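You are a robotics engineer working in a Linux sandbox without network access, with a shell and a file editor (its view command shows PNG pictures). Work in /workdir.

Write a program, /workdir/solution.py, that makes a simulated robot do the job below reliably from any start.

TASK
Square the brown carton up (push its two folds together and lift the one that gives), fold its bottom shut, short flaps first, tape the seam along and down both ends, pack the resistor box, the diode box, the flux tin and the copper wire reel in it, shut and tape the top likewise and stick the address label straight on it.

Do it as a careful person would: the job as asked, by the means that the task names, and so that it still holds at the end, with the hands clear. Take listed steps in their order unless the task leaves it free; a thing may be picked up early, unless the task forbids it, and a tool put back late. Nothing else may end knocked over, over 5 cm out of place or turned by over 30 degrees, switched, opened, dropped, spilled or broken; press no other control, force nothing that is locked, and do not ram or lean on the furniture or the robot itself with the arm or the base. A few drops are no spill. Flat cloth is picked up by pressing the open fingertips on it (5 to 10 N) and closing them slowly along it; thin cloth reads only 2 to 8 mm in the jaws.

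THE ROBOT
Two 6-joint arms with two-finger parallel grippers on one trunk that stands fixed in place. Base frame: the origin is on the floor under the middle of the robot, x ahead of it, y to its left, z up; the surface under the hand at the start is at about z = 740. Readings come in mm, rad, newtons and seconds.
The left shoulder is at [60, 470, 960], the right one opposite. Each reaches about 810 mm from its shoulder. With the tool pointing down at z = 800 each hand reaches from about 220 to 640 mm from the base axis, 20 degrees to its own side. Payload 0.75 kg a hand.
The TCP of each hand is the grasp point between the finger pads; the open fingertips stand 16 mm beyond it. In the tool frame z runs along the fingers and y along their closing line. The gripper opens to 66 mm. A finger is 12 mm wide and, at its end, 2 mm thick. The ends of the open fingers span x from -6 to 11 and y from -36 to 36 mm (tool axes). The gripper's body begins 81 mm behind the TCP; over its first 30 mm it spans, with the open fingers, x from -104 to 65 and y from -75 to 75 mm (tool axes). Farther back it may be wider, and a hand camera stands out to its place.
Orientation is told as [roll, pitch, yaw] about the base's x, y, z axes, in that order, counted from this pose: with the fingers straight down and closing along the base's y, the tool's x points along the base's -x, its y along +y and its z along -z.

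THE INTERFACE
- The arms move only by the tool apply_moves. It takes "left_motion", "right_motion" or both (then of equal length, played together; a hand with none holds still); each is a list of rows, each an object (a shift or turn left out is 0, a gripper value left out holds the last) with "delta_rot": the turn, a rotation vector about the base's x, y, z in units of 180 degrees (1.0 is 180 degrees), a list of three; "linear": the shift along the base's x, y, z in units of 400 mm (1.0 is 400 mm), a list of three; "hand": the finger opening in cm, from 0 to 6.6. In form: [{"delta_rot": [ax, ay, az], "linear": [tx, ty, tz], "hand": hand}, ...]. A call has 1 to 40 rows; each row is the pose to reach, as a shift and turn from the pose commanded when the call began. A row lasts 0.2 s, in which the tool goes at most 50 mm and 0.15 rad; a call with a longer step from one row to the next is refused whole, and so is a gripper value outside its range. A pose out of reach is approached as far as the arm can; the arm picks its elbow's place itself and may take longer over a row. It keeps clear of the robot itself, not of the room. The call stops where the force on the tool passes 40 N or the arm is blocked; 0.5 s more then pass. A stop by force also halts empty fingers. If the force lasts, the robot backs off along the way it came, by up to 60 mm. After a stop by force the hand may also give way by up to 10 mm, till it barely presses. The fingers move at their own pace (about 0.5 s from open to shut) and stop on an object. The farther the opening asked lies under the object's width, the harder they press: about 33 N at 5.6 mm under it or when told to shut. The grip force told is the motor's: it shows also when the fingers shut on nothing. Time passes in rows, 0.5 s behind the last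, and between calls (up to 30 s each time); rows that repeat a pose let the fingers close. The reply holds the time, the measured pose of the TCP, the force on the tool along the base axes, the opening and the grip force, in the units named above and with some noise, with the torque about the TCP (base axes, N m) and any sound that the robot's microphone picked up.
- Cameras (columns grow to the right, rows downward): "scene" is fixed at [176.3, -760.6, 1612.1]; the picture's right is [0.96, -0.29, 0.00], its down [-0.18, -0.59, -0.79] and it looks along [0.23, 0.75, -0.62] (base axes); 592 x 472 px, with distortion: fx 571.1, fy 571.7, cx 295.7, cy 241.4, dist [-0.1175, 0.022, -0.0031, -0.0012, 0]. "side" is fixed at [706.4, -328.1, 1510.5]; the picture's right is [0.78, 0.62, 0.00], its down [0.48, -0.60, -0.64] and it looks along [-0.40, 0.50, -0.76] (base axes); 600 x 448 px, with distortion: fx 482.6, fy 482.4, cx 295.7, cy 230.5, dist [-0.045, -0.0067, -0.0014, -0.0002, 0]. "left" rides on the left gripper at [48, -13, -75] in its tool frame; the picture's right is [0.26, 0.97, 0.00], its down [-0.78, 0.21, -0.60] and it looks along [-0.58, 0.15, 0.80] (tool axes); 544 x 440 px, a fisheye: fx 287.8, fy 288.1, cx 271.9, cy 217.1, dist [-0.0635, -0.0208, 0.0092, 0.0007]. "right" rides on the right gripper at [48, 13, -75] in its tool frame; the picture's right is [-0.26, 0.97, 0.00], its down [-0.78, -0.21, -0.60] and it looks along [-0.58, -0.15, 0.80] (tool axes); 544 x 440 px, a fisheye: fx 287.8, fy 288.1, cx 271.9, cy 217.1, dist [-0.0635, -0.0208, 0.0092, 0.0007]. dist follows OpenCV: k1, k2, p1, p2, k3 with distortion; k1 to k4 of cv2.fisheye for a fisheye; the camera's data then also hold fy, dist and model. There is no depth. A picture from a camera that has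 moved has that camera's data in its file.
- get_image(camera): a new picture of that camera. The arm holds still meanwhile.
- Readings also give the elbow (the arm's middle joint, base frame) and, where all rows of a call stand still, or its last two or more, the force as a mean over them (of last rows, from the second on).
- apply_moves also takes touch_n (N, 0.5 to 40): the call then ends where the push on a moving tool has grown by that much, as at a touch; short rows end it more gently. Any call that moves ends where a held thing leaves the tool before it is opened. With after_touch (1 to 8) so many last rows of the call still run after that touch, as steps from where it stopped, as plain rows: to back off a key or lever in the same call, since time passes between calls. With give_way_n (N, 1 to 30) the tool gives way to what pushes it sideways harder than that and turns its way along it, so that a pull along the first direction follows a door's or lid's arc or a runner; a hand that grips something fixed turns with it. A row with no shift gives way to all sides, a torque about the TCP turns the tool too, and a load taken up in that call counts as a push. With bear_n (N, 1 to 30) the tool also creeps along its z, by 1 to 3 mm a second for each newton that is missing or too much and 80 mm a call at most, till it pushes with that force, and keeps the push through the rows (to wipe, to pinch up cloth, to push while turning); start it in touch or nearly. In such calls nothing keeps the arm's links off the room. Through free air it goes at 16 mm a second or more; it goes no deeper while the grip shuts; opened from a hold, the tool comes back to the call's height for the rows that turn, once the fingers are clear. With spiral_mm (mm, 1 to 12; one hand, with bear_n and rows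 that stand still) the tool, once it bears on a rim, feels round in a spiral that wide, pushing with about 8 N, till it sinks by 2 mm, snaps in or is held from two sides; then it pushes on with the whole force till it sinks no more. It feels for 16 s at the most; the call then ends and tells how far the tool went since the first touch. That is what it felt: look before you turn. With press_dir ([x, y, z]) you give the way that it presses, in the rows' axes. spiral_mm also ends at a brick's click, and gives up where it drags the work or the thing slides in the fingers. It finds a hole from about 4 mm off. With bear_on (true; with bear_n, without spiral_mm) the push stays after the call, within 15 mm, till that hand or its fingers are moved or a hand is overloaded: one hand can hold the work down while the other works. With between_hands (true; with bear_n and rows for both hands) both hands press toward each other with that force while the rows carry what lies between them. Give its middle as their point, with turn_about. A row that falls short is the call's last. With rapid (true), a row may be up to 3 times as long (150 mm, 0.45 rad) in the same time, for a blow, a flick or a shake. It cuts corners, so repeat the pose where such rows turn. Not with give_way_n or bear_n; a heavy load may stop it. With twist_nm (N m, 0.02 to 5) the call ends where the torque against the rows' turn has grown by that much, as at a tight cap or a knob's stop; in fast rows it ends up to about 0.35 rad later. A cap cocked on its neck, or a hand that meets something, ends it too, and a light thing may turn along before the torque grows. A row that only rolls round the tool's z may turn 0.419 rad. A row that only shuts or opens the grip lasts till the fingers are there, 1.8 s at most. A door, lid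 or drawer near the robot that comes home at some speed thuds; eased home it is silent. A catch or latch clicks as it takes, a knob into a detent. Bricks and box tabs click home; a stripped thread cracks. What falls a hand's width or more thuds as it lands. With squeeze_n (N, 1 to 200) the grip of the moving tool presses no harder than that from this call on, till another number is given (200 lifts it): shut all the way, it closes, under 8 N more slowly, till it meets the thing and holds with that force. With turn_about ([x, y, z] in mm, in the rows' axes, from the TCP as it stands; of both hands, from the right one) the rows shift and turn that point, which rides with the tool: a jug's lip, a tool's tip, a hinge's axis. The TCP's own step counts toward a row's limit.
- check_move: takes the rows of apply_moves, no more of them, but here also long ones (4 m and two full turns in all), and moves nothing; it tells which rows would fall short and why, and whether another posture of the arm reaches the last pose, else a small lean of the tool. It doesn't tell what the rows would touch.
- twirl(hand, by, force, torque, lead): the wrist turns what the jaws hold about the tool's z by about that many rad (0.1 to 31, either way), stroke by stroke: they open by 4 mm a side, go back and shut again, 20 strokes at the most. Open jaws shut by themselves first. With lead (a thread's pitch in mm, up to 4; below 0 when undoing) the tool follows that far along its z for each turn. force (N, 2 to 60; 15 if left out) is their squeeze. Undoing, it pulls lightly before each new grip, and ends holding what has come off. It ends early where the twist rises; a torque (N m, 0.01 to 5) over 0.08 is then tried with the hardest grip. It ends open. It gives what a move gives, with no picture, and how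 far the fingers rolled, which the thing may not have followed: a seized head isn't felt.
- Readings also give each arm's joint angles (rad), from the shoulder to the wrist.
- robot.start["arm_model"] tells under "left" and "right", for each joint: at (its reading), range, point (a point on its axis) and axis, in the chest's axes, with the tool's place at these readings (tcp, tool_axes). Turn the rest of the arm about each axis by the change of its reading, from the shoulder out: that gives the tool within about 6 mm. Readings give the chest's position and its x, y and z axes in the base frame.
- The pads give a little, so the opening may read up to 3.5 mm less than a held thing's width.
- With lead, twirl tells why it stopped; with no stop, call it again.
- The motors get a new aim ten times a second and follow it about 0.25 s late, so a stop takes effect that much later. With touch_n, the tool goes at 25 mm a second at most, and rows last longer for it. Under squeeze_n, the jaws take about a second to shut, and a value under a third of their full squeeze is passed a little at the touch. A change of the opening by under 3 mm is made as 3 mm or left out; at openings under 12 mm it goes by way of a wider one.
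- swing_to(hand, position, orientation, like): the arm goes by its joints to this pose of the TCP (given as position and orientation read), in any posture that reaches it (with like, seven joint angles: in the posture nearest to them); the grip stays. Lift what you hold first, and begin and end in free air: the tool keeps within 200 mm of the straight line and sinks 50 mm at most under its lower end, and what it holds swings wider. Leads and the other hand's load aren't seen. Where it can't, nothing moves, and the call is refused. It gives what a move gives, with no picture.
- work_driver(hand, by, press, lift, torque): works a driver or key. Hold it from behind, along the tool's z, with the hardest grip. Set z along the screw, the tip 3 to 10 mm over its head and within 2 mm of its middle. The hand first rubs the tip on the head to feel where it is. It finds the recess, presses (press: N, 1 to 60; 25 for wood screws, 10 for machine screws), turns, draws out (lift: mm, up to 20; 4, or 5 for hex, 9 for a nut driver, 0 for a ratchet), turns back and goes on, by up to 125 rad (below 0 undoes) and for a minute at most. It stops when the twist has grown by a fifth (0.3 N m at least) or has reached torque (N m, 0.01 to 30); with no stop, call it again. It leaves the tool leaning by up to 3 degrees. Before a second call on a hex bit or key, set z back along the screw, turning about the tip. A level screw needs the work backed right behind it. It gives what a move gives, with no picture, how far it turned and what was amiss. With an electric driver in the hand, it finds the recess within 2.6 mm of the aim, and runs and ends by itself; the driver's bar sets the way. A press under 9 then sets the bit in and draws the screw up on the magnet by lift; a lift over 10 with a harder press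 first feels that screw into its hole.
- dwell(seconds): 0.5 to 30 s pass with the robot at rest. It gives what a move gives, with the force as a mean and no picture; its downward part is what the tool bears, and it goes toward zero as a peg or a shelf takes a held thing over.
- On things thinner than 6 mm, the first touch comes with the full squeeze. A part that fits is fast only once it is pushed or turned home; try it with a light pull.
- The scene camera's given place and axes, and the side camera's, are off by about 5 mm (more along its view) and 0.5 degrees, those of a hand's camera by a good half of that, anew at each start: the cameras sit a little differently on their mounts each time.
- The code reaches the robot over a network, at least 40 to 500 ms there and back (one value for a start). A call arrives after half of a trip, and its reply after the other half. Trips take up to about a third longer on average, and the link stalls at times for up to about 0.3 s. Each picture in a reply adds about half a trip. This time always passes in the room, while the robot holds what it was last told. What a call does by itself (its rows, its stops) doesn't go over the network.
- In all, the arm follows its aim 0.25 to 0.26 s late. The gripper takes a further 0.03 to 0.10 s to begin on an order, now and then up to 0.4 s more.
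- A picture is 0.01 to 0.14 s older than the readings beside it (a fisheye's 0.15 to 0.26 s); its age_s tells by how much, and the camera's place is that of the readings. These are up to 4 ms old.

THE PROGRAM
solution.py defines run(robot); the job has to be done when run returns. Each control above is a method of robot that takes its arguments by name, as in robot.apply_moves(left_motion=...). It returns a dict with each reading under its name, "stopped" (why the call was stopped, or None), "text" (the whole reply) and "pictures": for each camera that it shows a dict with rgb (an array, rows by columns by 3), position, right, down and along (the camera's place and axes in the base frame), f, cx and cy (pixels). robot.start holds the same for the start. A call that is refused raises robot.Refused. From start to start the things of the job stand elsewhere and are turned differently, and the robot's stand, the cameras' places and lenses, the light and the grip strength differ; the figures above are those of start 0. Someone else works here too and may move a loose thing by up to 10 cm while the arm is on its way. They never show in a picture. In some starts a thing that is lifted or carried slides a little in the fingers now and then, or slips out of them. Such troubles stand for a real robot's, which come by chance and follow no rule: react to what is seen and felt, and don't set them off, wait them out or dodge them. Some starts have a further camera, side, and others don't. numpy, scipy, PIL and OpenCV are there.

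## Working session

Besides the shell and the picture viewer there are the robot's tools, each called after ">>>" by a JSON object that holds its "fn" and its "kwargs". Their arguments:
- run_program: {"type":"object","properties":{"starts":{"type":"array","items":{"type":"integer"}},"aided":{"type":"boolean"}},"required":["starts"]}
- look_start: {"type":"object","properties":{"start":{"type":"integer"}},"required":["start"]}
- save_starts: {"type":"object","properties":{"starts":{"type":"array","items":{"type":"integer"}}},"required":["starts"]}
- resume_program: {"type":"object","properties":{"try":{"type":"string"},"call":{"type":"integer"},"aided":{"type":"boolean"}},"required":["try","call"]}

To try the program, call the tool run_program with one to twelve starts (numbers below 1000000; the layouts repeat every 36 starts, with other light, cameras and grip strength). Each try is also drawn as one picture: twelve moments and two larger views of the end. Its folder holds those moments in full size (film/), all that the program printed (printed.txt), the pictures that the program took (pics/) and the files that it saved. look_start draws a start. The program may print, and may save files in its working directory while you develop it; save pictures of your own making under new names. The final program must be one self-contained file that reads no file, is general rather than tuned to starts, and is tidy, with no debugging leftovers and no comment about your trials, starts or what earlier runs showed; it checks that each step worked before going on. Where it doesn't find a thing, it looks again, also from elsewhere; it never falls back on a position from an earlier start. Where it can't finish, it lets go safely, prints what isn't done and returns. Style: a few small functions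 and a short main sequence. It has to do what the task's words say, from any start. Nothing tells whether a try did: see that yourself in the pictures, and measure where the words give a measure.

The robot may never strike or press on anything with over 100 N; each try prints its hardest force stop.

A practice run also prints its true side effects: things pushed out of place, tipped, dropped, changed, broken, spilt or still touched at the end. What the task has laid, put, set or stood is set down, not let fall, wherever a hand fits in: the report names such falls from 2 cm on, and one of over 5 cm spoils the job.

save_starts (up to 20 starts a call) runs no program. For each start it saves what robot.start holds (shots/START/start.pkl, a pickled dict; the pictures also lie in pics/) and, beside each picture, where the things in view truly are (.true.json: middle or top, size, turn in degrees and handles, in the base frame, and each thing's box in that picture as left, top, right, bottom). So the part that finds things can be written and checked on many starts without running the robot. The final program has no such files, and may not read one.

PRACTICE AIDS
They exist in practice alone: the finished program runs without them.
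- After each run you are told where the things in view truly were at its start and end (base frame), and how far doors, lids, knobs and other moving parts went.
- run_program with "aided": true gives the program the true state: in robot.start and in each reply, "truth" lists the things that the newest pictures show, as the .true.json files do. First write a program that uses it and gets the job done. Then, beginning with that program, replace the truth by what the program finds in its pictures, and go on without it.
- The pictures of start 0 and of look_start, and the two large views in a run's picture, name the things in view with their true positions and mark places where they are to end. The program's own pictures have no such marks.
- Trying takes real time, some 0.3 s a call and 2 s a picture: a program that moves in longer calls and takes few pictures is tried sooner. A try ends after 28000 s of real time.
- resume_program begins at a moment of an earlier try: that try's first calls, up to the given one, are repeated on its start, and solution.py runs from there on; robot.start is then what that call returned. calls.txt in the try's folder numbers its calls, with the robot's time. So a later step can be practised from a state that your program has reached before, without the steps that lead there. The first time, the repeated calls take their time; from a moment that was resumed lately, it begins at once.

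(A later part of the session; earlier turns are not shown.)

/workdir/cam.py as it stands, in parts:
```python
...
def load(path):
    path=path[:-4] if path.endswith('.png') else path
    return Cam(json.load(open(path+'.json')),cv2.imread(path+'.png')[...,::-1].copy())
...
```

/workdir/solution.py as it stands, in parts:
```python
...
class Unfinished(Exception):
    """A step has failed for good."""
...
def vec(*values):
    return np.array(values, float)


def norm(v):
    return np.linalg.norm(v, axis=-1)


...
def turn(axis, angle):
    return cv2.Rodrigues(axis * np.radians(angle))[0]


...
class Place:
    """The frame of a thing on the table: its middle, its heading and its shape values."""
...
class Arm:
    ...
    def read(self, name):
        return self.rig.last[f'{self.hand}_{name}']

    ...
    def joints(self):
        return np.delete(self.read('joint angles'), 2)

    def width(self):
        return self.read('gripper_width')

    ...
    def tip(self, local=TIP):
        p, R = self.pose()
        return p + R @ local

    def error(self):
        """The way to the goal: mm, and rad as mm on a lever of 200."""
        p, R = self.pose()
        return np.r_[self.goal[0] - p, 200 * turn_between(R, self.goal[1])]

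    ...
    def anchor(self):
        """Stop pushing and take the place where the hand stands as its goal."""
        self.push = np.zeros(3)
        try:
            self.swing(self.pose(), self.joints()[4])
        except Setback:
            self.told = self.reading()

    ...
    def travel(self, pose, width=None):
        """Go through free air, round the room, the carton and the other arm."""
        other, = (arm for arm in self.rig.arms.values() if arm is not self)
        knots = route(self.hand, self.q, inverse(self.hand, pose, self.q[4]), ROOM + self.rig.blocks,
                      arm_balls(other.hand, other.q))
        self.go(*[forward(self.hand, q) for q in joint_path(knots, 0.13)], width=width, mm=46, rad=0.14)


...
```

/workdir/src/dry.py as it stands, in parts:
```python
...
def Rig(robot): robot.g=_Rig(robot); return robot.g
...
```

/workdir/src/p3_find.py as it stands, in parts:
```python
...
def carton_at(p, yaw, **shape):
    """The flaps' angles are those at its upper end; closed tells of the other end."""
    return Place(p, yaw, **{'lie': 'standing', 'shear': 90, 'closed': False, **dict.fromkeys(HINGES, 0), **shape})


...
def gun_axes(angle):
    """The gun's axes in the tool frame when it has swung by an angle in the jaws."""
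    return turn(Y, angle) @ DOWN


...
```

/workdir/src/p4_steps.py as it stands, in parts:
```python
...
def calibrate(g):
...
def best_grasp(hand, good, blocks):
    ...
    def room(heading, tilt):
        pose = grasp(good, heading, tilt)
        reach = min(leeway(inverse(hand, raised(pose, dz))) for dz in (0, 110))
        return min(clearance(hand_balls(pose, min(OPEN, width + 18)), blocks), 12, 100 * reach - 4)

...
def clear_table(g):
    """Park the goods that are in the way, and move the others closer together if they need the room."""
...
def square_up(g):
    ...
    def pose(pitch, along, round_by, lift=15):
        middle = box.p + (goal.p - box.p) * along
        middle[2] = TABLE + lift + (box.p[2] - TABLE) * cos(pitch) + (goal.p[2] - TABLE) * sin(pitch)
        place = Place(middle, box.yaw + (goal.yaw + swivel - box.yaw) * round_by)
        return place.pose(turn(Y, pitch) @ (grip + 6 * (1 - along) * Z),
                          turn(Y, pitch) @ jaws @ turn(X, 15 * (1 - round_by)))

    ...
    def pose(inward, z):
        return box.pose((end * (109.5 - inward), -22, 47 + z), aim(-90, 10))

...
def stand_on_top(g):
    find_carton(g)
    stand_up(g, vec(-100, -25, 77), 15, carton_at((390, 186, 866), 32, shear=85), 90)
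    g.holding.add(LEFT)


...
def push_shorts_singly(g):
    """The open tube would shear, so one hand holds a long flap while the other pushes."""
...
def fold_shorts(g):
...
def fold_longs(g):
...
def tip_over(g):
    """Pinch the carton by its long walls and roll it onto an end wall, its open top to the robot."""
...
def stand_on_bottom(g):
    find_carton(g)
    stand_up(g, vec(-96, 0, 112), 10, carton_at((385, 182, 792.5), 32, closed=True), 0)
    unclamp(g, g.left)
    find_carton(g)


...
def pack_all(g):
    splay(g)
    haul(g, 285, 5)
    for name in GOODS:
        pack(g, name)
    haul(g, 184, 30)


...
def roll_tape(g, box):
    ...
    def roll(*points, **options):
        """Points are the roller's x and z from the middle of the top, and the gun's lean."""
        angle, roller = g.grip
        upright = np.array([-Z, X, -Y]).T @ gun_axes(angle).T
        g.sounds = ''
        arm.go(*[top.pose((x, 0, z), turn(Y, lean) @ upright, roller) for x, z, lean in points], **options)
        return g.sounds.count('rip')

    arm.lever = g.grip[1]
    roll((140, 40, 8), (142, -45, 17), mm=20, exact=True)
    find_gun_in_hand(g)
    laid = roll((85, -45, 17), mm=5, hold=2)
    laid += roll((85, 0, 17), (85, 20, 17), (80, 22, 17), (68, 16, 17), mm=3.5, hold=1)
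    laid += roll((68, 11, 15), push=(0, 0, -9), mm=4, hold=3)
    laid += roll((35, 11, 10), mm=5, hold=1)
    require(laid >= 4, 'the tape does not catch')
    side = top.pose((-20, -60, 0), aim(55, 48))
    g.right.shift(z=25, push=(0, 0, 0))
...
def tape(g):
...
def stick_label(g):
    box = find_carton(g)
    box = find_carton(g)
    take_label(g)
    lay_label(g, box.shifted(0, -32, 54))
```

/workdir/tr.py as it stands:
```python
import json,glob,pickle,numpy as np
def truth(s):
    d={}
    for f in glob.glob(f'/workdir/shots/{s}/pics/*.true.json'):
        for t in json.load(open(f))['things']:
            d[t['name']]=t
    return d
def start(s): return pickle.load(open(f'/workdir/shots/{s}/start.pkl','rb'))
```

```bash
cd /workdir/src; python3 - <<'E'
s=open('p4_steps.py').read()
s=s.replace("12, 100 * reach - 4)","12, 400 * reach - 24)")
s=s.replace("roll((140, 40, 8), (142, -45, 17), mm=20, exact=True)","roll((135, 30, 17), (142, 0, 17), (142, -45, 17), mm=20, exact=True)")
s=s.replace("carton_at((390, 186, 866), 32, shear=85)","carton_at((382, 186, 866), 32, shear=85)")
open('p4_steps.py','w').write(s)
E
cat > dev.py <<'E'


# ================================================================ DEV HARNESS
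import pickle, base64, zlib, sys, time
LOG, STATES, CALLS = [], {}, [0]
I = lambda v: ','.join('%d' % round(x) for x in v)
def say(*a):
    with open('dev.txt', 'a') as f: print('%d' % CALLS[0], *a, file=f)
def whence():
    f = sys._getframe(); o = []
    while f:
        n = f.f_code.co_name
        if n in STEPNAMES and n not in o: o.append(n)
        f = f.f_back
    return '/'.join(o[::-1])
_call = Rig.call
def call(self, name, **a):
    CALLS[0] += 1
    _call(self, name, **a)
    t = self.last['text']
    if name != 'get_image' and name != 'dwell':
        extra = ' '.join(l for l in t.split('\n') if 'heard' in l or 'out of reach' in l)
        say('   .', whence(), 't%d' % self.last['t'], *['%s %s e%s F%s w%.0f' % (h[0], I(a_.tip()), I(a_.error()[:3]), I(a_.read('ft_force')), a_.width())
            for h, a_ in self.arms.items() if h + '_motion' in a or a.get('hand') == h], self.last['stopped'] or '', extra)
Rig.call = call
_photograph = photograph
def photograph(arm):
    v = _photograph(arm); v.truth = {t['name']: t for t in arm.rig.last.get('truth', [])}
    v.record = dict(hand=v.hand, q=v.q, picture=arm.rig.last['pictures'][arm.hand], offsets=arm.offsets, mount=arm.mount, call=CALLS[0], width=arm.width(),
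                    other={h: (a.joints() + a.offsets, a.width()) for h, a in arm.rig.arms.items()})
    if 'calibrate' in whence(): LOG.append(dict(kind='cal', views=[v.record]))
    return v
def truths(g, views, enough):
    T = {}
    for v in views: T.update(v.truth)
    for c in ('side', 'scene'):
        if enough(T) or not AIDED[0]: break
        if c in CAMS: g.call('get_image', camera=c); T.update({t['name']: t for t in g.last['truth']})
    return T
def plain(x):
    if isinstance(x, Place): return ('Place', x.p, x.yaw, x.shape)
    if isinstance(x, dict): return {k: plain(v) for k, v in x.items()}
    return x
def rich(x):
    if isinstance(x, tuple) and len(x) == 4 and isinstance(x[0], str): return Place(x[1], x[2], **x[3])
    if isinstance(x, dict): return {k: rich(v) for k, v in x.items()}
    return x
def show(x):
    if x is None: return 'None'
    if isinstance(x, Place): return '%s y%.0f ' % (I(x.p), x.yaw) + ' '.join(k[0] + (v if isinstance(v, str) else '%d' % v) for k, v in x.shape.items() if k != 'size')
    if isinstance(x, tuple): return 'a%.0f %s' % (x[0], I(x[1]))
    return str(x)
WALLS = ('front', 'back', 'left', 'right')
def wall_centres(T):
    ax = [-vec(*T[k]['axis']) for k in ('brown carton left wall', 'brown carton right wall', 'brown carton back wall') if k in T]
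    if not ax: return None, {}
    a = ax[0] / norm(ax[0]); C = {}
    for w in WALLS:
        t = T.get('brown carton' if w == 'front' else f'brown carton {w} wall')
        if t: C[w] = vec(*t['centre']); continue
        for end, s in (('top', 1), ('bottom', -1)):
            t = T.get(f'brown carton {w} {end} flap')
            if t: C[w] = vec(*t['pivot']) - s * a * (51 if w in ('front', 'back') else 47)
    return a, C
def true_carton(g, views):
    def enough(T):
        a, C = wall_centres(T)
        return len(C) == 4 and (sum('top flap' in k for k in T) == 4 or sum('bottom flap' in k for k in T) == 4)
    T = truths(g, views, enough); a, C = wall_centres(T)
    if len(C) < 3: return None, T
    for w, o, p, q in (('front', 'back', 'left', 'right'), ('back', 'front', 'left', 'right'), ('left', 'right', 'front', 'back'), ('right', 'left', 'front', 'back')):
        if w not in C: C[w] = C[p] + C[q] - C[o]
    c = sum(C.values()) / 4; u = C['left'] - C['right']; u /= norm(u)
    lie = 'standing' if abs(a[2]) > .7 else 'on end' if abs(u[2]) > .7 else 'lying'
    d = u if lie == 'standing' else a; yaw = np.degrees(np.arctan2(d[1], d[0])); ref = 25 if lie == 'standing' else 0
    yaw = (yaw - ref + 90) % 180 - 90 + ref; F = turn(Z, yaw) @ LIES[lie]; up = 'top' if a @ F[:, 2] > 0 else 'bottom'; low = 'bottom' if up == 'top' else 'top'
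    loc = {w: (C[w] - c) @ F for w in WALLS}; names = {}
    names['near'], names['far'] = sorted(('left', 'right'), key=lambda w: loc[w][0]); names['right'], names['left'] = sorted(('front', 'back'), key=lambda w: loc[w][1])
    w = loc[names['left']] - loc[names['right']]; th = next(180 - T[k]['now'] if 'back' in k else T[k]['now'] for k in ('brown carton right wall', 'brown carton left wall', 'brown carton back wall') if k in T)
    shear = th if (w[0] > 0) == (th < 90) else 180 - th
    prior = g.carton.shape if g.carton else {}
    flaps = {k: T.get(f'brown carton {w} {up} flap', {'now': prior.get(k, 0)})['now'] for k, w in names.items()}
    tilt = np.degrees(np.arccos(min(1, abs((a if lie == 'standing' else u if lie == 'on end' else np.cross(a, u))[2]))))
    return carton_at(c, yaw, lie=lie, shear=shear, closed=up == 'top', **flaps, tilt=tilt), T
def true_good(g, name, views):
    T = truths(g, views, lambda T: name in T); t = T.get(name)
    return t and Place(t['centre'], t['yaw'], size=GOODS[name]), T
def true_label(g, views):
    T = truths(g, views, lambda T: 'address label' in T); t = T.get('address label')
    return t and Place(t['centre'], t['yaw'] + 90), T
def true_gun(g, views):
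    T = truths(g, views, lambda T: 'red tape gun' in T); t = T.get('red tape gun')
    return t and Place(t['centre'], t['yaw']), T
def true_grip(g, view):
    T = truths(g, [view], lambda T: 'red tape gun' in T); t = T.get('red tape gun'); p, R = g.left.pose()
    if not t: return None, T
    c, h = (vec(*t['centre']) - p) @ R, (vec(*t['handles'][0]) - p) @ R; d = c - h
    a = np.degrees(np.arctan2(d[2], -d[0])); b = np.degrees(np.arcsin(d[1] / norm(d)) - np.arctan2(17, 93))
    return (a, c + gun_axes(a) @ turn(Z, b) @ (142.5, -51.5, 0)), T
def wrap(kind):
    real, true = globals().get('fit_' + kind), globals()['true_' + kind]
    def fit(g, *a):
        views = a[-1] if isinstance(a[-1], list) else [a[-1]]; prior = plain(dict(carton=g.carton, known=g.known, gun=g.gun, grip=g.grip))
        t0 = time.process_time(); got = real(g, *a) if kind in REAL else None; dt = time.process_time() - t0
        t, T = true(g, *a) if AIDED[0] else (None, {})
        LOG.append(dict(kind=kind, args=a[:-1], views=[v.record for v in views], prior=prior, true=plain(t), T=T, got=plain(got), where=whence(), call=CALLS[0]))
        say(whence(), kind, *a[:-1], 'TRUE', show(t), *(['GOT', show(got), '%.1fs' % dt] if kind in REAL else []))
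        return got if kind in REAL else t
    globals()['fit_' + kind] = fit
for kind in ('carton', 'good', 'label', 'gun', 'grip'): wrap(kind)
_print = print
def print(*a, file=None, **k):
    if file is None: say('PRINT', *a); _print(CALLS[0], *a, **k)
    else: _print(*a, file=file, **k)
AIDED, CAMS = [True], ['scene']
def state(g):
    return dict(g={k: plain(getattr(g, k)) for k in vars(g) if k not in ('robot', 'last', 'arms', 'left', 'right', 'seen', 'survey')}, cams=CAMS,
                arms={h: {k: v for k, v in vars(a).items() if k != 'rig'} for h, a in g.arms.items()}, call=CALLS[0])
def run(robot):
    g = Rig(robot); AIDED[0] = 'truth' in robot.start; first = 0
    try:
        if RESUME:
            S = pickle.loads(zlib.decompress(base64.b64decode(RESUME))); first = S['stage']; CALLS[0] = S['call']; CAMS[:] = S['cams']
            vars(g).update(rich(S['g']))
            for h, d in S['arms'].items(): vars(g.arms[h]).update(d)
        else:
            CAMS[:] = list(robot.start['pictures'])
            for arm in g.arms.values(): arm.anchor()
        for k, stage in enumerate(STAGES):
            if k < first: continue
            STATES[k] = dict(state(g), stage=k); STATES[k] = pickle.loads(pickle.dumps(STATES[k])); say('STAGE', k, stage, 't%d' % g.last['t'])
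            if k == STOP: break
            eval(stage)
        else: g.travel({}); print('DONE t%d' % g.last['t'])
    except (Setback, Unfinished) as what:
        print('Not done:', what, 'stage', k)
        if not QUIT: withdraw(g)
    finally:
        pickle.dump(STATES, open('states.pkl', 'wb')); pickle.dump(LOG, open('log.pkl', 'wb'))
SHUT = ['fold_shorts(g)', 'fold_longs(g)', 'tape(g)']
STAGES = (['calibrate(g)', 'clear_table(g)', 'square_up(g)', 'stand_on_top(g)', 'push_shorts_singly(g)'] + SHUT + ['tip_over(g)', 'stand_on_bottom(g)', 'pack_all(g)'] + SHUT + ['stick_label(g)'])
_withdraw = withdraw
def withdraw(g):
    if QUIT: raise Unfinished('QUIT at first setback')
    _withdraw(g)
E
cat > ../mk.py <<'E'
# python3 mk.py [final] [stop=K] [real=carton,good] [quit] [resume=RUN:STAGE] [x=extra.py]
import sys,re,pickle,zlib,base64,glob
o=dict(a.split('=') if '=' in a else (a,1) for a in sys.argv[1:])
P=['p1_core','p2_camera','p3_find','p3b_fit','p3c_look','p4_steps','p5_main']; rd=lambda f:open(f'/workdir/src/{f}.py').read()
s=''.join(map(rd,P))
if 'final' not in o:
    res=''
    if 'resume' in o:
        run,st=o['resume'].split(':'); d,=glob.glob(f'/workdir/runs/{run}'); S=pickle.load(open(d+'/states.pkl','rb'))[int(st)]; res=base64.b64encode(zlib.compress(pickle.dumps(S))).decode(); print('resume',d.split('/')[-1],'call',S['call'])
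    names=[n for n in re.findall(r'^def (\w+)',rd('p4_steps')+rd('p3c_look'),re.M) if n not in('require','step','first_found','looks','survey')]
    real=o.get('real',''); real='carton,good,label,gun,grip' if real=='all' else real
    s+=f"\nSTOP={o.get('stop',99)}; REAL={real.split(',')}; QUIT={'quit' in o}; STEPNAMES={set(names)}\nRESUME='{res}'\n"+rd('dev')
    if 'x' in o: s+='\n'+rd(o['x'])
compile(s,'s','exec'); open('/workdir/solution.py','w').write(s)
E
cd ..; python3 mk.py stop=8 quit; python3 src/dry.py 13,17 x | cut -c1-150 | grep -v pop
```

```text
13  calls 634 pics 68 t 1174 cpu 7
      clear_table/find_carton/travel : rlim 7
      square_up/overfold/press_folds : ltable -8
      shut/tape/roll_tape/roll : llim -20
      tip_over/travel : rcarton -2
      pack_all/pack/pick : lfeeder -8
      shut/fold_shorts/push_shorts/fold : rlim 6
      shut/tape/line_up/steer : rfeeder 5
      stick_label/take_label : rfeeder -5
      stick_label/lay_label : rcarton -14
17  r 407,38 >391,-27,-60  d 493,31 >517,-13,-60  calls 694 pics 74 t 1268 cpu 8
      clear_table/park/pick : llim -16
      clear_table/park/set_down : lfeeder 0
      square_up/overfold/press_folds : ltable -8
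      shut/tape/roll_tape/roll : llim -20
      tip_over/travel : rcarton -2
      pack_all/pack/pick : lfeeder 0
      shut/fold_shorts/push_shorts/fold : rlim 6
      stick_label/take_label : rfeeder -2
      stick_label/lay_label : rcarton -14
```

>>> {"fn": "run_program", "kwargs": {"starts": [13,6,25,24,11,4], "aided": true}}

```text
start 13: the program ran to its end; ended at 224 s after 113 calls; force stops 0; side effects: pc carton back is still touched; pc carton left is still touched; picture: runs/085_start13/film.png
truly, at the start (base frame, mm): resistor box middle [296.0, 14.0, 755.0], turned 74.0 degrees; brown carton inside top [395.0, 345.0, 818.0], turned -90.0 degrees; diode box middle [450.0, 29.0, 754.0], turned 63.0 degrees; flux tin middle [406.0, -80.0, 753.0], turned -90.0 degrees; copper wire reel middle [320.0, -96.0, 756.0], turned -90.0 degrees; address label middle [545.0, -25.0, 815.0], turned -90.0 degrees; brown carton left bottom flap middle [355.0, 380.0, 748.0], turned to 0.0 degrees (shut 90.0, open 0.0); brown carton front bottom flap middle [351.0, 345.0, 742.0], turned to 0.0 degrees (shut 90.0, open 0.0); brown carton left wall middle [440.0, 380.0, 748.0], turned to 2.0 degrees (shut 90.0, open 0.0); brown carton back bottom flap middle [351.0, 195.0, 751.0], turned to 0.0 degrees (shut 90.0, open 0.0); brown carton right bottom flap middle [355.0, 160.0, 744.0], turned to -0.0 degrees (shut 90.0, open 0.0); red tape gun middle [443.0, 550.0, 769.0], turned 0.0 degrees; brown carton left top flap middle [525.0, 380.0, 748.0], turned to 0.0 degrees (shut 90.0, open 0.0); black banana plug middle [329.0, -191.0, 746.0], turned 90.0 degrees; brown carton front top flap middle [529.0, 345.0, 742.0], turned to 0.0 degrees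 (shut 90.0, open 0.0); brown carton back wall middle [440.0, 195.0, 751.0], turned to 178.0 degrees (shut 90.0, open 0.0)
truly, at the end (base frame, mm): resistor box middle [296.0, 14.0, 755.0], turned 74.0 degrees; brown carton inside top [329.0, 341.0, 820.0], turned -91.0 degrees; diode box middle [450.0, 29.0, 754.0], turned 63.0 degrees; flux tin middle [406.0, -80.0, 753.0], turned -90.0 degrees; copper wire reel middle [320.0, -96.0, 756.0], turned -90.0 degrees; address label middle [545.0, -25.0, 815.0], turned -90.0 degrees; brown carton left wall middle [374.0, 377.0, 759.0], turned to 9.5 degrees (shut 90.0, open 0.0); brown carton right wall middle [370.0, 156.0, 753.0], turned to 9.5 degrees (shut 90.0, open 0.0); brown carton left bottom flap middle [289.0, 379.0, 759.0], turned to 0.0 degrees (shut 90.0, open 0.0); brown carton left top flap middle [459.0, 375.0, 759.0], turned to 0.0 degrees (shut 90.0, open 0.0); brown carton right top flap middle [455.0, 155.0, 753.0], turned to 0.0 degrees (shut 90.0, open 0.0); brown carton back wall middle [371.0, 193.0, 770.0], turned to 170.5 degrees (shut 90.0, open 0.0); brown carton right bottom flap middle [285.0, 158.0, 753.0], turned to -0.0 degrees (shut 90.0, open 0.0); red tape gun middle [443.0, 550.0, 769.0], turned 0.0 degrees; brown carton front bottom flap middle [285.0, 342.0, 743.0], turned to 0.1 degrees (shut 90.0, open 0.0); brown carton back top flap middle [460.0, 191.0, 770.0], turned to 0.0 degrees (shut 90.0, open 0.0)
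truly, parts that move: brown carton left bottom flap turns from 90 (shut) to 0 (open) degrees: 0 at the start, 0 to 0 on the way, 0 at the end; brown carton front bottom flap turns from 90 (shut) to 0 (open) degrees: 0 at the start, 0 to 0.1 on the way, 0.1 at the end; brown carton left wall turns from 90 (shut) to 0 (open) degrees: 2 at the start, 2 to 9.5 on the way, 9.5 at the end; brown carton back bottom flap turns from 90 (shut) to 0 (open) degrees: 0 at the start, 0 to 0 on the way, 0 at the end; brown carton right bottom flap turns from 90 (shut) to 0 (open) degrees: -0 at the start, -0 to -0 on the way, -0 at the end; brown carton left top flap turns from 90 (shut) to 0 (open) degrees: 0 at the start, 0 to 0 on the way, 0 at the end; brown carton front top flap turns from 90 (shut) to 0 (open) degrees: 0 at the start, 0 to 0 on the way, 0 at the end; brown carton back wall turns from 90 (shut) to 0 (open) degrees: 178 at the start, 170.5 to 178 on the way, 170.5 at the end
113 square the carton up: neither fold gives
113 Not done: QUIT at first setback stage 2

start 6: the program ran to its end; ended at 187 s after 100 calls; force stops 0; side effects: none; picture: runs/085_start6/film.png
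truly, at the start (base frame, mm): resistor box middle [318.0, 26.0, 755.0], turned 92.0 degrees; brown carton inside top [477.0, 347.0, 818.0], turned -119.0 degrees; diode box middle [444.0, 30.0, 754.0], turned -112.0 degrees; flux tin middle [475.0, -75.0, 753.0], turned 89.0 degrees; copper wire reel middle [330.0, -96.0, 756.0], turned -98.0 degrees; address label middle [556.0, 4.0, 815.0], turned -93.0 degrees; brown carton left bottom flap middle [459.0, 397.0, 748.0], turned to 0.0 degrees (shut 90.0, open 0.0); brown carton front bottom flap middle [439.0, 368.0, 742.0], turned to 0.0 degrees (shut 90.0, open 0.0); brown carton left wall middle [533.0, 356.0, 748.0], turned to 2.0 degrees (shut 90.0, open 0.0); brown carton back bottom flap middle [366.0, 237.0, 751.0], turned to 0.0 degrees (shut 90.0, open 0.0); red tape gun middle [429.0, 548.0, 769.0], turned 4.0 degrees; brown carton back wall middle [444.0, 194.0, 751.0], turned to 178.0 degrees (shut 90.0, open 0.0); brown carton left top flap middle [608.0, 314.0, 748.0], turned to 0.0 degrees (shut 90.0, open 0.0); brown carton right bottom flap middle [352.0, 205.0, 744.0], turned to -0.0 degrees (shut 90.0, open 0.0); brown carton front top flap middle [594.0, 282.0, 742.0], turned to 0.0 degrees (shut 90.0, open 0.0); brown carton right wall middle [426.0, 163.0, 744.0], turned to 2.0 degrees (shut 90.0, open 0.0)
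truly, at the end (base frame, mm): resistor box middle [361.0, -32.0, 755.0], turned 102.0 degrees; brown carton inside top [477.0, 347.0, 818.0], turned -119.0 degrees; diode box middle [444.0, 30.0, 754.0], turned -112.0 degrees; flux tin middle [475.0, -75.0, 753.0], turned 89.0 degrees; copper wire reel middle [330.0, -98.0, 756.0], turned -100.0 degrees; address label middle [556.0, 4.0, 815.0], turned -93.0 degrees; brown carton back wall middle [444.0, 194.0, 751.0], turned to 178.0 degrees (shut 90.0, open 0.0); brown carton back bottom flap middle [366.0, 237.0, 751.0], turned to 0.0 degrees (shut 90.0, open 0.0); black banana plug middle [329.0, -192.0, 746.0], turned 90.0 degrees; brown carton back top flap middle [521.0, 151.0, 751.0], turned to 0.0 degrees (shut 90.0, open 0.0); blue banana plug middle [391.0, -189.0, 746.0], turned 90.0 degrees; green banana plug middle [298.0, -225.0, 746.0], turned 90.0 degrees; label feeder middle [582.0, 2.0, 777.0], turned -93.0 degrees; red banana plug middle [360.0, -227.0, 746.0], turned 90.0 degrees; yellow banana plug middle [422.0, -223.0, 746.0], turned 90.0 degrees; brown carton front bottom flap middle [439.0, 368.0, 742.0], turned to 0.0 degrees (shut 90.0, open 0.0)
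truly, parts that move: brown carton left bottom flap turns from 90 (shut) to 0 (open) degrees: 0 at the start, 0 to 0 on the way, 0 at the end; brown carton front bottom flap turns from 90 (shut) to 0 (open) degrees: 0 at the start, 0 to 0 on the way, 0 at the end; brown carton left wall turns from 90 (shut) to 0 (open) degrees: 2 at the start, 2 to 2 on the way, 2 at the end; brown carton back bottom flap turns from 90 (shut) to 0 (open) degrees: 0 at the start, 0 to 0 on the way, 0 at the end; brown carton back wall turns from 90 (shut) to 0 (open) degrees: 178 at the start, 178 to 178 on the way, 178 at the end; brown carton left top flap turns from 90 (shut) to 0 (open) degrees: 0 at the start, 0 to 0 on the way, 0 at the end; brown carton right bottom flap turns from 90 (shut) to 0 (open) degrees: -0 at the start, -0 to -0 on the way, -0 at the end; brown carton front top flap turns from 90 (shut) to 0 (open) degrees: 0 at the start, 0 to 0 on the way, 0 at the end
100 move the resistor box out of the way: it is not in the fingers
100 Not done: QUIT at first setback stage 1

start 25: the program ran to its end; ended at 361 s after 188 calls; force stops 0; side effects: none; picture: runs/085_start25/film.png
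truly, at the start (base frame, mm): resistor box middle [315.0, 19.0, 755.0], turned -76.0 degrees; brown carton inside top [373.0, 317.0, 818.0], turned -59.0 degrees; diode box middle [421.0, 21.0, 754.0], turned 30.0 degrees; flux tin middle [412.0, -70.0, 753.0], turned -144.0 degrees; copper wire reel middle [297.0, -85.0, 756.0], turned 110.0 degrees; address label middle [561.0, 2.0, 815.0], turned -98.0 degrees; brown carton left wall middle [393.0, 371.0, 748.0], turned to 2.0 degrees (shut 90.0, open 0.0); brown carton left top flap middle [465.0, 415.0, 748.0], turned to 0.0 degrees (shut 90.0, open 0.0); red tape gun middle [462.0, 549.0, 769.0], turned -3.0 degrees; brown carton left bottom flap middle [320.0, 326.0, 748.0], turned to 0.0 degrees (shut 90.0, open 0.0); brown carton front top flap middle [487.0, 387.0, 742.0], turned to 0.0 degrees (shut 90.0, open 0.0); brown carton back bottom flap middle [413.0, 166.0, 751.0], turned to 0.0 degrees (shut 90.0, open 0.0); brown carton right bottom flap middle [435.0, 138.0, 744.0], turned to -0.0 degrees (shut 90.0, open 0.0); black banana plug middle [329.0, -192.0, 746.0], turned 90.0 degrees; brown carton front bottom flap middle [335.0, 294.0, 742.0], turned to 0.0 degrees (shut 90.0, open 0.0); blue banana plug middle [391.0, -189.0, 746.0], turned 90.0 degrees
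truly, at the end (base frame, mm): resistor box middle [347.0, -20.0, 755.0], turned -60.0 degrees; brown carton inside top [315.0, 330.0, 818.0], turned -79.0 degrees; diode box middle [464.0, -27.0, 754.0], turned -63.0 degrees; flux tin middle [412.0, -70.0, 753.0], turned -144.0 degrees; copper wire reel middle [297.0, -85.0, 756.0], turned 110.0 degrees; address label middle [562.0, 2.0, 815.0], turned -98.0 degrees; brown carton back wall middle [388.0, 192.0, 751.0], turned to 178.0 degrees (shut 90.0, open 0.0); brown carton left wall middle [351.0, 373.0, 748.0], turned to 2.0 degrees (shut 90.0, open 0.0); brown carton back bottom flap middle [300.0, 175.0, 751.0], turned to 0.0 degrees (shut 90.0, open 0.0); brown carton right wall middle [394.0, 157.0, 744.0], turned to 2.0 degrees (shut 90.0, open 0.0); brown carton back top flap middle [475.0, 209.0, 751.0], turned to 0.0 degrees (shut 90.0, open 0.0); brown carton front bottom flap middle [271.0, 322.0, 742.0], turned to 0.1 degrees (shut 90.0, open 0.0); brown carton front top flap middle [445.0, 356.0, 742.0], turned to 0.1 degrees (shut 90.0, open 0.0); brown carton left bottom flap middle [268.0, 357.0, 748.0], turned to 0.0 degrees (shut 90.0, open 0.0); brown carton left top flap middle [435.0, 390.0, 748.0], turned to 0.0 degrees (shut 90.0, open 0.0); brown carton right bottom flap middle [311.0, 141.0, 744.0], turned to -0.0 degrees (shut 90.0, open 0.0)
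truly, parts that move: brown carton left wall turns from 90 (shut) to 0 (open) degrees: 2 at the start, 2 to 2 on the way, 2 at the end; brown carton left top flap turns from 90 (shut) to 0 (open) degrees: 0 at the start, 0 to 0 on the way, 0 at the end; brown carton left bottom flap turns from 90 (shut) to 0 (open) degrees: 0 at the start, 0 to 0 on the way, 0 at the end; brown carton front top flap turns from 90 (shut) to 0 (open) degrees: 0 at the start, 0 to 0.1 on the way, 0.1 at the end; brown carton back bottom flap turns from 90 (shut) to 0 (open) degrees: 0 at the start, 0 to 0 on the way, 0 at the end; brown carton right bottom flap turns from 90 (shut) to 0 (open) degrees: -0 at the start, -0 to -0 on the way, -0 at the end; brown carton front bottom flap turns from 90 (shut) to 0 (open) degrees: 0 at the start, 0 to 0.1 on the way, 0.1 at the end; brown carton right wall turns from 90 (shut) to 0 (open) degrees: 2 at the start, 2 to 2 on the way, 2 at the end
188 square the carton up: the flat carton does not slide into place
188 Not done: QUIT at first setback stage 2

start 24: the program ran to its end; ended at 476 s after 264 calls; force stops 0; side effects: none; picture: runs/085_start24/film.png
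truly, at the start (base frame, mm): resistor box middle [359.0, 74.0, 755.0], turned -103.0 degrees; brown carton inside top [445.0, 395.0, 818.0], turned -90.0 degrees; diode box middle [467.0, 33.0, 754.0], turned -85.0 degrees; flux tin middle [447.0, -55.0, 753.0], turned 159.0 degrees; copper wire reel middle [333.0, -67.0, 756.0], turned -12.0 degrees; address label middle [558.0, 74.0, 815.0], turned -93.0 degrees; brown carton left bottom flap middle [405.0, 430.0, 748.0], turned to 0.0 degrees (shut 90.0, open 0.0); brown carton front bottom flap middle [401.0, 395.0, 742.0], turned to 0.0 degrees (shut 90.0, open 0.0); brown carton left wall middle [490.0, 430.0, 748.0], turned to 2.0 degrees (shut 90.0, open 0.0); brown carton back bottom flap middle [401.0, 245.0, 751.0], turned to 0.0 degrees (shut 90.0, open 0.0); brown carton right bottom flap middle [405.0, 210.0, 744.0], turned to -0.0 degrees (shut 90.0, open 0.0); brown carton back wall middle [490.0, 245.0, 751.0], turned to 178.0 degrees (shut 90.0, open 0.0); brown carton left top flap middle [575.0, 430.0, 748.0], turned to 0.0 degrees (shut 90.0, open 0.0); brown carton right wall middle [490.0, 210.0, 744.0], turned to 2.0 degrees (shut 90.0, open 0.0); brown carton front top flap middle [579.0, 395.0, 742.0], turned to 0.0 degrees (shut 90.0, open 0.0); red tape gun middle [491.0, 591.0, 769.0], turned 1.0 degrees
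truly, at the end (base frame, mm): brown carton middle [402.0, 111.0, 866.0], turned 44.0 degrees; resistor box middle [367.0, -11.0, 755.0], turned 151.0 degrees; brown carton inside top [349.0, 166.0, 911.0], turned 44.0 degrees; diode box middle [467.0, 33.0, 754.0], turned -85.0 degrees; flux tin middle [447.0, -55.0, 753.0], turned 159.0 degrees; copper wire reel middle [333.0, -67.0, 756.0], turned -12.0 degrees; address label middle [558.0, 74.0, 815.0], turned -93.0 degrees; brown carton left bottom flap middle [298.0, 115.0, 921.0], turned to 77.8 degrees (shut 90.0, open 0.0); brown carton front bottom flap middle [402.0, 111.0, 955.0], turned to -0.8 degrees (shut 90.0, open 0.0); brown carton back bottom flap middle [300.0, 226.0, 955.0], turned to -0.2 degrees (shut 90.0, open 0.0); brown carton left wall middle [271.0, 91.0, 866.0], turned to 87.4 degrees (shut 90.0, open 0.0); brown carton right bottom flap middle [403.0, 221.0, 909.0], turned to 96.9 degrees (shut 90.0, open 0.0); brown carton back wall middle [300.0, 226.0, 866.0], turned to 92.6 degrees (shut 90.0, open 0.0); brown carton right wall middle [431.0, 246.0, 866.0], turned to 87.4 degrees (shut 90.0, open 0.0); brown carton left top flap middle [271.0, 91.0, 782.0], turned to 1.4 degrees (shut 90.0, open 0.0); brown carton front top flap middle [402.0, 111.0, 778.0], turned to 0.6 degrees (shut 90.0, open 0.0)
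truly, parts that move: brown carton left bottom flap turns from 90 (shut) to 0 (open) degrees: 0 at the start, 0 to 132.6 on the way, 77.8 at the end; brown carton front bottom flap turns from 90 (shut) to 0 (open) degrees: 0 at the start, -1.6 to 0.7 on the way, -0.8 at the end; brown carton left wall turns from 90 (shut) to 0 (open) degrees: 2 at the start, 2 to 135 on the way, 87.4 at the end; brown carton back bottom flap turns from 90 (shut) to 0 (open) degrees: 0 at the start, -8.7 to 0 on the way, -0.2 at the end; brown carton right bottom flap turns from 90 (shut) to 0 (open) degrees: -0 at the start, -0 to 163.4 on the way, 96.9 at the end; brown carton back wall turns from 90 (shut) to 0 (open) degrees: 178 at the start, 45 to 178 on the way, 92.6 at the end; brown carton left top flap turns from 90 (shut) to 0 (open) degrees: 0 at the start, 0 to 2 on the way, 1.4 at the end; brown carton right wall turns from 90 (shut) to 0 (open) degrees: 2 at the start, 2 to 135 on the way, 87.4 at the end
264 fold the short flaps: they spring back
264 Not done: QUIT at first setback stage 5

start 11: the program ran to its end; ended at 181 s after 94 calls; force stops 0; side effects: none; picture: runs/085_start11/film.png
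truly, at the start (base frame, mm): resistor box middle [330.0, 131.0, 755.0], turned -6.0 degrees; brown carton inside top [471.0, 393.0, 818.0], turned -90.0 degrees; diode box middle [440.0, 62.0, 754.0], turned 129.0 degrees; flux tin middle [408.0, -56.0, 753.0], turned -114.0 degrees; copper wire reel middle [310.0, -6.0, 756.0], turned -13.0 degrees; address label middle [550.0, 47.0, 815.0], turned -80.0 degrees; black banana plug middle [329.0, -142.0, 746.0], turned 90.0 degrees; blue banana plug middle [391.0, -139.0, 746.0], turned 90.0 degrees; green banana plug middle [298.0, -175.0, 746.0], turned 90.0 degrees; red banana plug middle [360.0, -177.0, 746.0], turned 90.0 degrees; yellow banana plug middle [422.0, -173.0, 746.0], turned 90.0 degrees; brown carton front bottom flap middle [426.0, 392.0, 742.0], turned to 0.0 degrees (shut 90.0, open 0.0); brown carton right bottom flap middle [432.0, 207.0, 744.0], turned to -0.0 degrees (shut 90.0, open 0.0); brown carton left bottom flap middle [430.0, 428.0, 748.0], turned to 0.0 degrees (shut 90.0, open 0.0); brown carton back bottom flap middle [427.0, 243.0, 751.0], turned to 0.0 degrees (shut 90.0, open 0.0); label feeder middle [575.0, 51.0, 777.0], turned -80.0 degrees
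truly, at the end (base frame, mm): resistor box middle [330.0, 131.0, 755.0], turned -6.0 degrees; brown carton inside top [471.0, 393.0, 818.0], turned -90.0 degrees; diode box middle [475.0, -20.0, 754.0], turned 131.0 degrees; flux tin middle [408.0, -56.0, 753.0], turned -114.0 degrees; copper wire reel middle [310.0, -6.0, 756.0], turned -13.0 degrees; address label middle [550.0, 47.0, 815.0], turned -80.0 degrees; label feeder middle [575.0, 51.0, 777.0], turned -80.0 degrees; brown carton right bottom flap middle [432.0, 207.0, 744.0], turned to -0.0 degrees (shut 90.0, open 0.0); brown carton right wall middle [516.0, 208.0, 744.0], turned to 2.0 degrees (shut 90.0, open 0.0); brown carton back bottom flap middle [427.0, 243.0, 751.0], turned to 0.0 degrees (shut 90.0, open 0.0); brown carton back wall middle [516.0, 243.0, 751.0], turned to 178.0 degrees (shut 90.0, open 0.0); blue banana plug middle [391.0, -139.0, 746.0], turned 90.0 degrees; brown carton right top flap middle [601.0, 208.0, 744.0], turned to -0.0 degrees (shut 90.0, open 0.0); black banana plug middle [329.0, -142.0, 746.0], turned 90.0 degrees; yellow banana plug middle [422.0, -173.0, 746.0], turned 90.0 degrees; brown carton back top flap middle [605.0, 244.0, 751.0], turned to 0.0 degrees (shut 90.0, open 0.0)
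truly, parts that move: brown carton front bottom flap turns from 90 (shut) to 0 (open) degrees: 0 at the start, 0 to 0 on the way, 0 at the end; brown carton right bottom flap turns from 90 (shut) to 0 (open) degrees: -0 at the start, -0 to -0 on the way, -0 at the end; brown carton left bottom flap turns from 90 (shut) to 0 (open) degrees: 0 at the start, 0 to 0 on the way, 0 at the end; brown carton back bottom flap turns from 90 (shut) to 0 (open) degrees: 0 at the start, 0 to 0 on the way, 0 at the end; brown carton right wall turns from 90 (shut) to 0 (open) degrees: 2 at the start, 2 to 2 on the way, 2 at the end; brown carton left wall turns from 90 (shut) to 0 (open) degrees: 2 at the start, 2 to 2 on the way, 2 at the end; brown carton back wall turns from 90 (shut) to 0 (open) degrees: 178 at the start, 178 to 178 on the way, 178 at the end; brown carton left top flap turns from 90 (shut) to 0 (open) degrees: 0 at the start, 0 to 0 on the way, 0 at the end
94 move the diode box out of the way: it is not in the fingers
94 Not done: QUIT at first setback stage 1

start 4: the program ran to its end; ended at 304 s after 174 calls; force stops 0; side effects: none; picture: runs/085_start4/film.png
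truly, at the start (base frame, mm): resistor box middle [323.0, 25.0, 755.0], turned 44.0 degrees; brown carton inside top [478.0, 351.0, 818.0], turned -113.0 degrees; diode box middle [432.0, 20.0, 754.0], turned -8.0 degrees; flux tin middle [405.0, -77.0, 753.0], turned 132.0 degrees; copper wire reel middle [312.0, -112.0, 756.0], turned -17.0 degrees; address label middle [579.0, -29.0, 815.0], turned -86.0 degrees; brown carton back bottom flap middle [378.0, 230.0, 751.0], turned to 0.0 degrees (shut 90.0, open 0.0); brown carton front bottom flap middle [437.0, 368.0, 742.0], turned to 0.0 degrees (shut 90.0, open 0.0); brown carton right bottom flap middle [368.0, 197.0, 744.0], turned to -0.0 degrees (shut 90.0, open 0.0); brown carton left bottom flap middle [454.0, 399.0, 748.0], turned to 0.0 degrees (shut 90.0, open 0.0); brown carton back wall middle [460.0, 196.0, 751.0], turned to 178.0 degrees (shut 90.0, open 0.0); black banana plug middle [329.0, -192.0, 746.0], turned 90.0 degrees; brown carton right wall middle [446.0, 163.0, 744.0], turned to 2.0 degrees (shut 90.0, open 0.0); blue banana plug middle [391.0, -189.0, 746.0], turned 90.0 degrees; brown carton left wall middle [533.0, 366.0, 748.0], turned to 2.0 degrees (shut 90.0, open 0.0); green banana plug middle [298.0, -225.0, 746.0], turned 90.0 degrees
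truly, at the end (base frame, mm): resistor box middle [334.0, -30.0, 755.0], turned -89.0 degrees; brown carton inside top [339.0, 346.0, 818.0], turned -99.0 degrees; diode box middle [432.0, 20.0, 754.0], turned -8.0 degrees; flux tin middle [405.0, -77.0, 753.0], turned 132.0 degrees; copper wire reel middle [312.0, -112.0, 756.0], turned -17.0 degrees; address label middle [579.0, -29.0, 815.0], turned -86.0 degrees; brown carton back wall middle [360.0, 192.0, 751.0], turned to 178.0 degrees (shut 90.0, open 0.0); brown carton back bottom flap middle [272.0, 205.0, 751.0], turned to 0.0 degrees (shut 90.0, open 0.0); brown carton left wall middle [388.0, 374.0, 748.0], turned to 2.0 degrees (shut 90.0, open 0.0); brown carton right wall middle [355.0, 157.0, 744.0], turned to 2.0 degrees (shut 90.0, open 0.0); brown carton back top flap middle [448.0, 178.0, 751.0], turned to 0.0 degrees (shut 90.0, open 0.0); brown carton front bottom flap middle [295.0, 353.0, 742.0], turned to 0.1 degrees (shut 90.0, open 0.0); brown carton front top flap middle [471.0, 326.0, 742.0], turned to 0.1 degrees (shut 90.0, open 0.0); brown carton left bottom flap middle [304.0, 387.0, 748.0], turned to 0.0 degrees (shut 90.0, open 0.0); brown carton right bottom flap middle [271.0, 170.0, 744.0], turned to -0.0 degrees (shut 90.0, open 0.0); brown carton left top flap middle [472.0, 362.0, 748.0], turned to 0.0 degrees (shut 90.0, open 0.0)
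truly, parts that move: brown carton back bottom flap turns from 90 (shut) to 0 (open) degrees: 0 at the start, 0 to 0 on the way, 0 at the end; brown carton front bottom flap turns from 90 (shut) to 0 (open) degrees: 0 at the start, 0 to 0.1 on the way, 0.1 at the end; brown carton right bottom flap turns from 90 (shut) to 0 (open) degrees: -0 at the start, -0 to -0 on the way, -0 at the end; brown carton left bottom flap turns from 90 (shut) to 0 (open) degrees: 0 at the start, 0 to 0 on the way, 0 at the end; brown carton back wall turns from 90 (shut) to 0 (open) degrees: 178 at the start, 178 to 178 on the way, 178 at the end; brown carton right wall turns from 90 (shut) to 0 (open) degrees: 2 at the start, 2 to 2 on the way, 2 at the end; brown carton left wall turns from 90 (shut) to 0 (open) degrees: 2 at the start, 2 to 2 on the way, 2 at the end; brown carton right top flap turns from 90 (shut) to 0 (open) degrees: -0 at the start, -0 to -0 on the way, -0 at the end
174 square the carton up: the flat carton does not slide into place
174 Not done: QUIT at first setback stage 2
```

```bash
cd /workdir; cat > d.sh <<'E'
#!/bin/bash
# d.sh RUN START FROM TO [grep -v pattern]
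awk -v a=$3 -v b=$4 '$1>=a && $1<=b' /workdir/runs/$1_start$2/dev.txt | sed -E 's/ +\. / /; s/(clear_table|square_up|pack_all|stand_on_top|stand_on_bottom)\///; s/ +$//' | cut -c1-170
E
chmod +x d.sh; ./d.sh 085 6 90 100; echo; ./d.sh 085 11 86 94; echo; ./d.sh 085 13 84 113; echo; grep -h "carton TRUE" runs/085_start{25,4,24}/dev.txt | cut -c1-130
```

```text
90 park/pick t176 r 315,43,797 e3,0,-1 F1,1,3 w66
91 park/pick t177 r 320,43,795 e-2,-1,1 F-3,-6,2 w66
92 park/pick t178 r 318,40,796 e0,2,0 F5,7,-2 w66
93 park/pick t179 r 318,44,797 e0,-2,-1 F-4,-6,1 w66
94 park/pick t179 r 317,43,796 e1,-1,0 F1,1,1 w66
95 park/pick t181 r 317,46,764 e1,-4,-8 F0,1,7 w66
96 park/pick t182 r 317,48,762 e0,-5,-6 F0,3,14 w66
97 park/pick t183 r 317,47,762 e0,-4,-6 F-3,4,13 w66
98 park/pick t184 r 317,46,761 e0,-4,-5 F-2,6,16 w66
99 park/pick t185 r 317,45,762 e0,-2,-6 F-4,4,17 w66
100 park/pick t187 r 322,30,742 e-5,12,14 F2,0,10 w0
100 PRINT move the resistor box out of the way: it is not in the fingers
100 PRINT Not done: QUIT at first setback stage 1

86 park/pick t171 r 301,-170,1017 e-1,0,3 F3,4,0 w66
87 park/pick t174 l 447,52,865 e1,0,-1 F2,0,1 w66
89 park/pick/find_good good diode box TRUE 440,62,754 y129
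90 park/pick t176 l 447,51,794 e1,1,0 F1,-1,2 w62
91 park/pick t177 l 447,51,755 e1,1,-1 F0,-1,1 w62
92 park/pick t178 l 448,54,753 e0,-2,1 F1,-2,3 w62
93 park/pick t179 l 449,53,754 e-1,-1,0 F-4,5,1 w62
94 park/pick t181 l 449,53,754 e-1,0,0 F-2,3,1 w0
94 PRINT move the diode box out of the way: it is not in the fingers
94 PRINT Not done: QUIT at first setback stage 1

85 find_label label TRUE 545,-25,815 y0
85 find_good good resistor box TRUE 296,14,755 y74
85 find_good good diode box TRUE 450,29,754 y63
85 find_good good flux tin TRUE 406,-80,753 y-90
85 find_good good copper wire reel TRUE 320,-96,756 y-90
85 STAGE 2 square_up(g) t177
86 lay_ready/drag t181 r 300,-170,1018 e0,0,2 F3,4,2 w66
87 lay_ready/drag t183 l 439,269,857 e1,1,-1 F1,-2,2 w66
88 lay_ready/drag t184 l 439,271,769 e1,-1,-1 F2,1,1 w66
89 lay_ready/drag t186 l 434,273,749 e5,-3,1 F-9,4,19 w65
90 lay_ready/drag t189 l 366,271,749 e2,-1,-1 F8,-2,6 w66
91 lay_ready/drag t190 l 369,270,847 e-1,0,1 F-1,0,-4 w66
92 lay_ready/find_carton t193 l 345,352,1064 e1,-1,1 F-1,0,-3 w66
93 lay_ready/find_carton t196 r 251,66,1007 e0,1,-1 F-2,-7,-4 w66
97 lay_ready/find_carton carton TRUE 373,266,746 y-2 llying s2 c0 n0 f0 r0 l0 t1
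98 pop t203 l 383,468,848 e0,1,-1 F1,0,2 w66
99 pop t206 r 371,56,846 e-1,0,-1 F-4,-6,0 w66
100 pop t208 l 383,467,766 e0,0,-3 F2,1,2 w6 r 369,56,759 e0,3,0 F-4,-5,2 w18
101 pop t209 l 383,466,761 e0,0,2 F2,0,3 w6 r 370,60,761 e-1,-1,-1 F-4,-6,2 w18
102 pop t210 l 383,466,764 e-1,0,-1 F4,2,-4 w6 r 367,60,759 e2,-1,1 F-4,-6,1 w18
103 pop t211 r 370,59,762 e-1,0,-3 F4,5,-4 w18
104 pop t212 r 370,58,757 e0,1,2 F-6,-7,2 w18
105 pop t214 l 379,464,738 e3,-1,-2 F-8,4,19 w5 r 370,60,745 e-1,3,-4 F-9,-18,17 w19
106 pop t215 l 382,457,738 e1,-4,-2 F2,12,4 w4 r 371,72,745 e-1,1,-4 F-8,-24,15 w17
107 pop/press_folds t217 l 380,455,739 e3,-1,-1 F3,9,-4 w4 r 371,71,761 e-1,1,4 F5,-1,-4 w16
108 pop/press_folds t218 l 379,453,739 e3,1,-1 F2,10,-4 w3 r 369,70,761 e1,2,4 F2,-8,-3 w16
109 pop/press_folds t219 l 378,452,740 e4,2,-2 F4,16,-4 w3 r 370,70,761 e0,2,3 F2,-10,-4 w15
110 pop/press_folds t220 l 377,451,740 e5,3,-2 F3,19,-5 w2 r 370,70,762 e-1,2,3 F-1,-19,-1 w15
111 pop/press_folds t222 l 376,450,741 e6,4,-3 F1,24,-5 w0 r 371,71,763 e-1,1,2 F0,-24,0 w13
112 pop/press_folds t223 l 375,451,741 e6,3,-3 F1,26,-5 w0 r 372,72,764 e-2,0,1 F2,-26,0 w13
113 pop/press_folds t224 l 375,450,741 e7,4,-4 F1,30,-4 w0 r 373,72,765 e-2,0,0 F-1,-34,1 w12
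113 PRINT square the carton up: neither fold gives
113 PRINT Not done: QUIT at first setback stage 2

79 clear_table/find_carton carton TRUE 450,277,746 y31 llying s2 c0 n0 f0 r0 l0 t1
143 square_up/lay_ready/find_carton carton TRUE 367,266,746 y14 llying s2 c0 n0 f0 r0 l0 t1
156 square_up/lay_ready/find_carton carton TRUE 370,267,746 y13 llying s2 c0 n0 f0 r0 l0 t1
168 square_up/lay_ready/find_carton carton TRUE 370,266,746 y12 llying s2 c0 n0 f0 r0 l0 t1
181 square_up/lay_ready/find_carton carton TRUE 372,266,746 y12 llying s2 c0 n0 f0 r0 l0 t1
79 clear_table/find_carton carton TRUE 489,265,746 y-23 llying s2 c0 n0 f0 r0 l0 t1
126 square_up/lay_ready/find_carton carton TRUE 379,267,746 y-12 llying s2 c0 n0 f0 r0 l0 t1
138 square_up/lay_ready/find_carton carton TRUE 379,265,746 y-12 llying s2 c0 n0 f0 r0 l0 t1
152 square_up/lay_ready/find_carton carton TRUE 380,265,746 y-12 llying s2 c0 n0 f0 r0 l0 t1
166 square_up/lay_ready/find_carton carton TRUE 372,266,746 y-9 llying s2 c0 n0 f0 r0 l0 t1
79 clear_table/find_carton carton TRUE 490,320,746 y0 llying s2 c0 n0 f0 r0 l0 t1
120 square_up/lay_ready/find_carton carton TRUE 362,288,746 y9 llying s2 c0 n0 f0 r0 l0 t1
134 square_up/lay_ready/find_carton carton TRUE 367,289,746 y6 llying s2 c0 n0 f0 r0 l0 t1
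148 square_up/lay_ready/find_carton carton TRUE 368,288,746 y4 llying s2 c0 n0 f0 r0 l0 t1
185 square_up/find_carton carton TRUE 382,236,818 y1 llying s82 c0 n0 f0 r0 l0 t0
200 push_shorts_singly/find_carton carton TRUE 374,175,868 y31 lstanding s78 c0 n0 f0 r0 l0 t1
222 push_shorts_singly/find_carton carton TRUE 388,181,866 y32 lstanding s87 c0 n48 f0 r0 l0 t0
231 push_shorts_singly/find_carton carton TRUE 384,179,866 y32 lstanding s90 c0 n42 f49 r0 l0 t0
249 fold_shorts/find_carton carton TRUE 381,187,866 y30 lstanding s89 c0 n40 f97 r0 l0 t0
264 fold_shorts/find_carton carton TRUE 351,168,866 y44 lstanding s87 c0 n77 f96 r0 l0 t0
```

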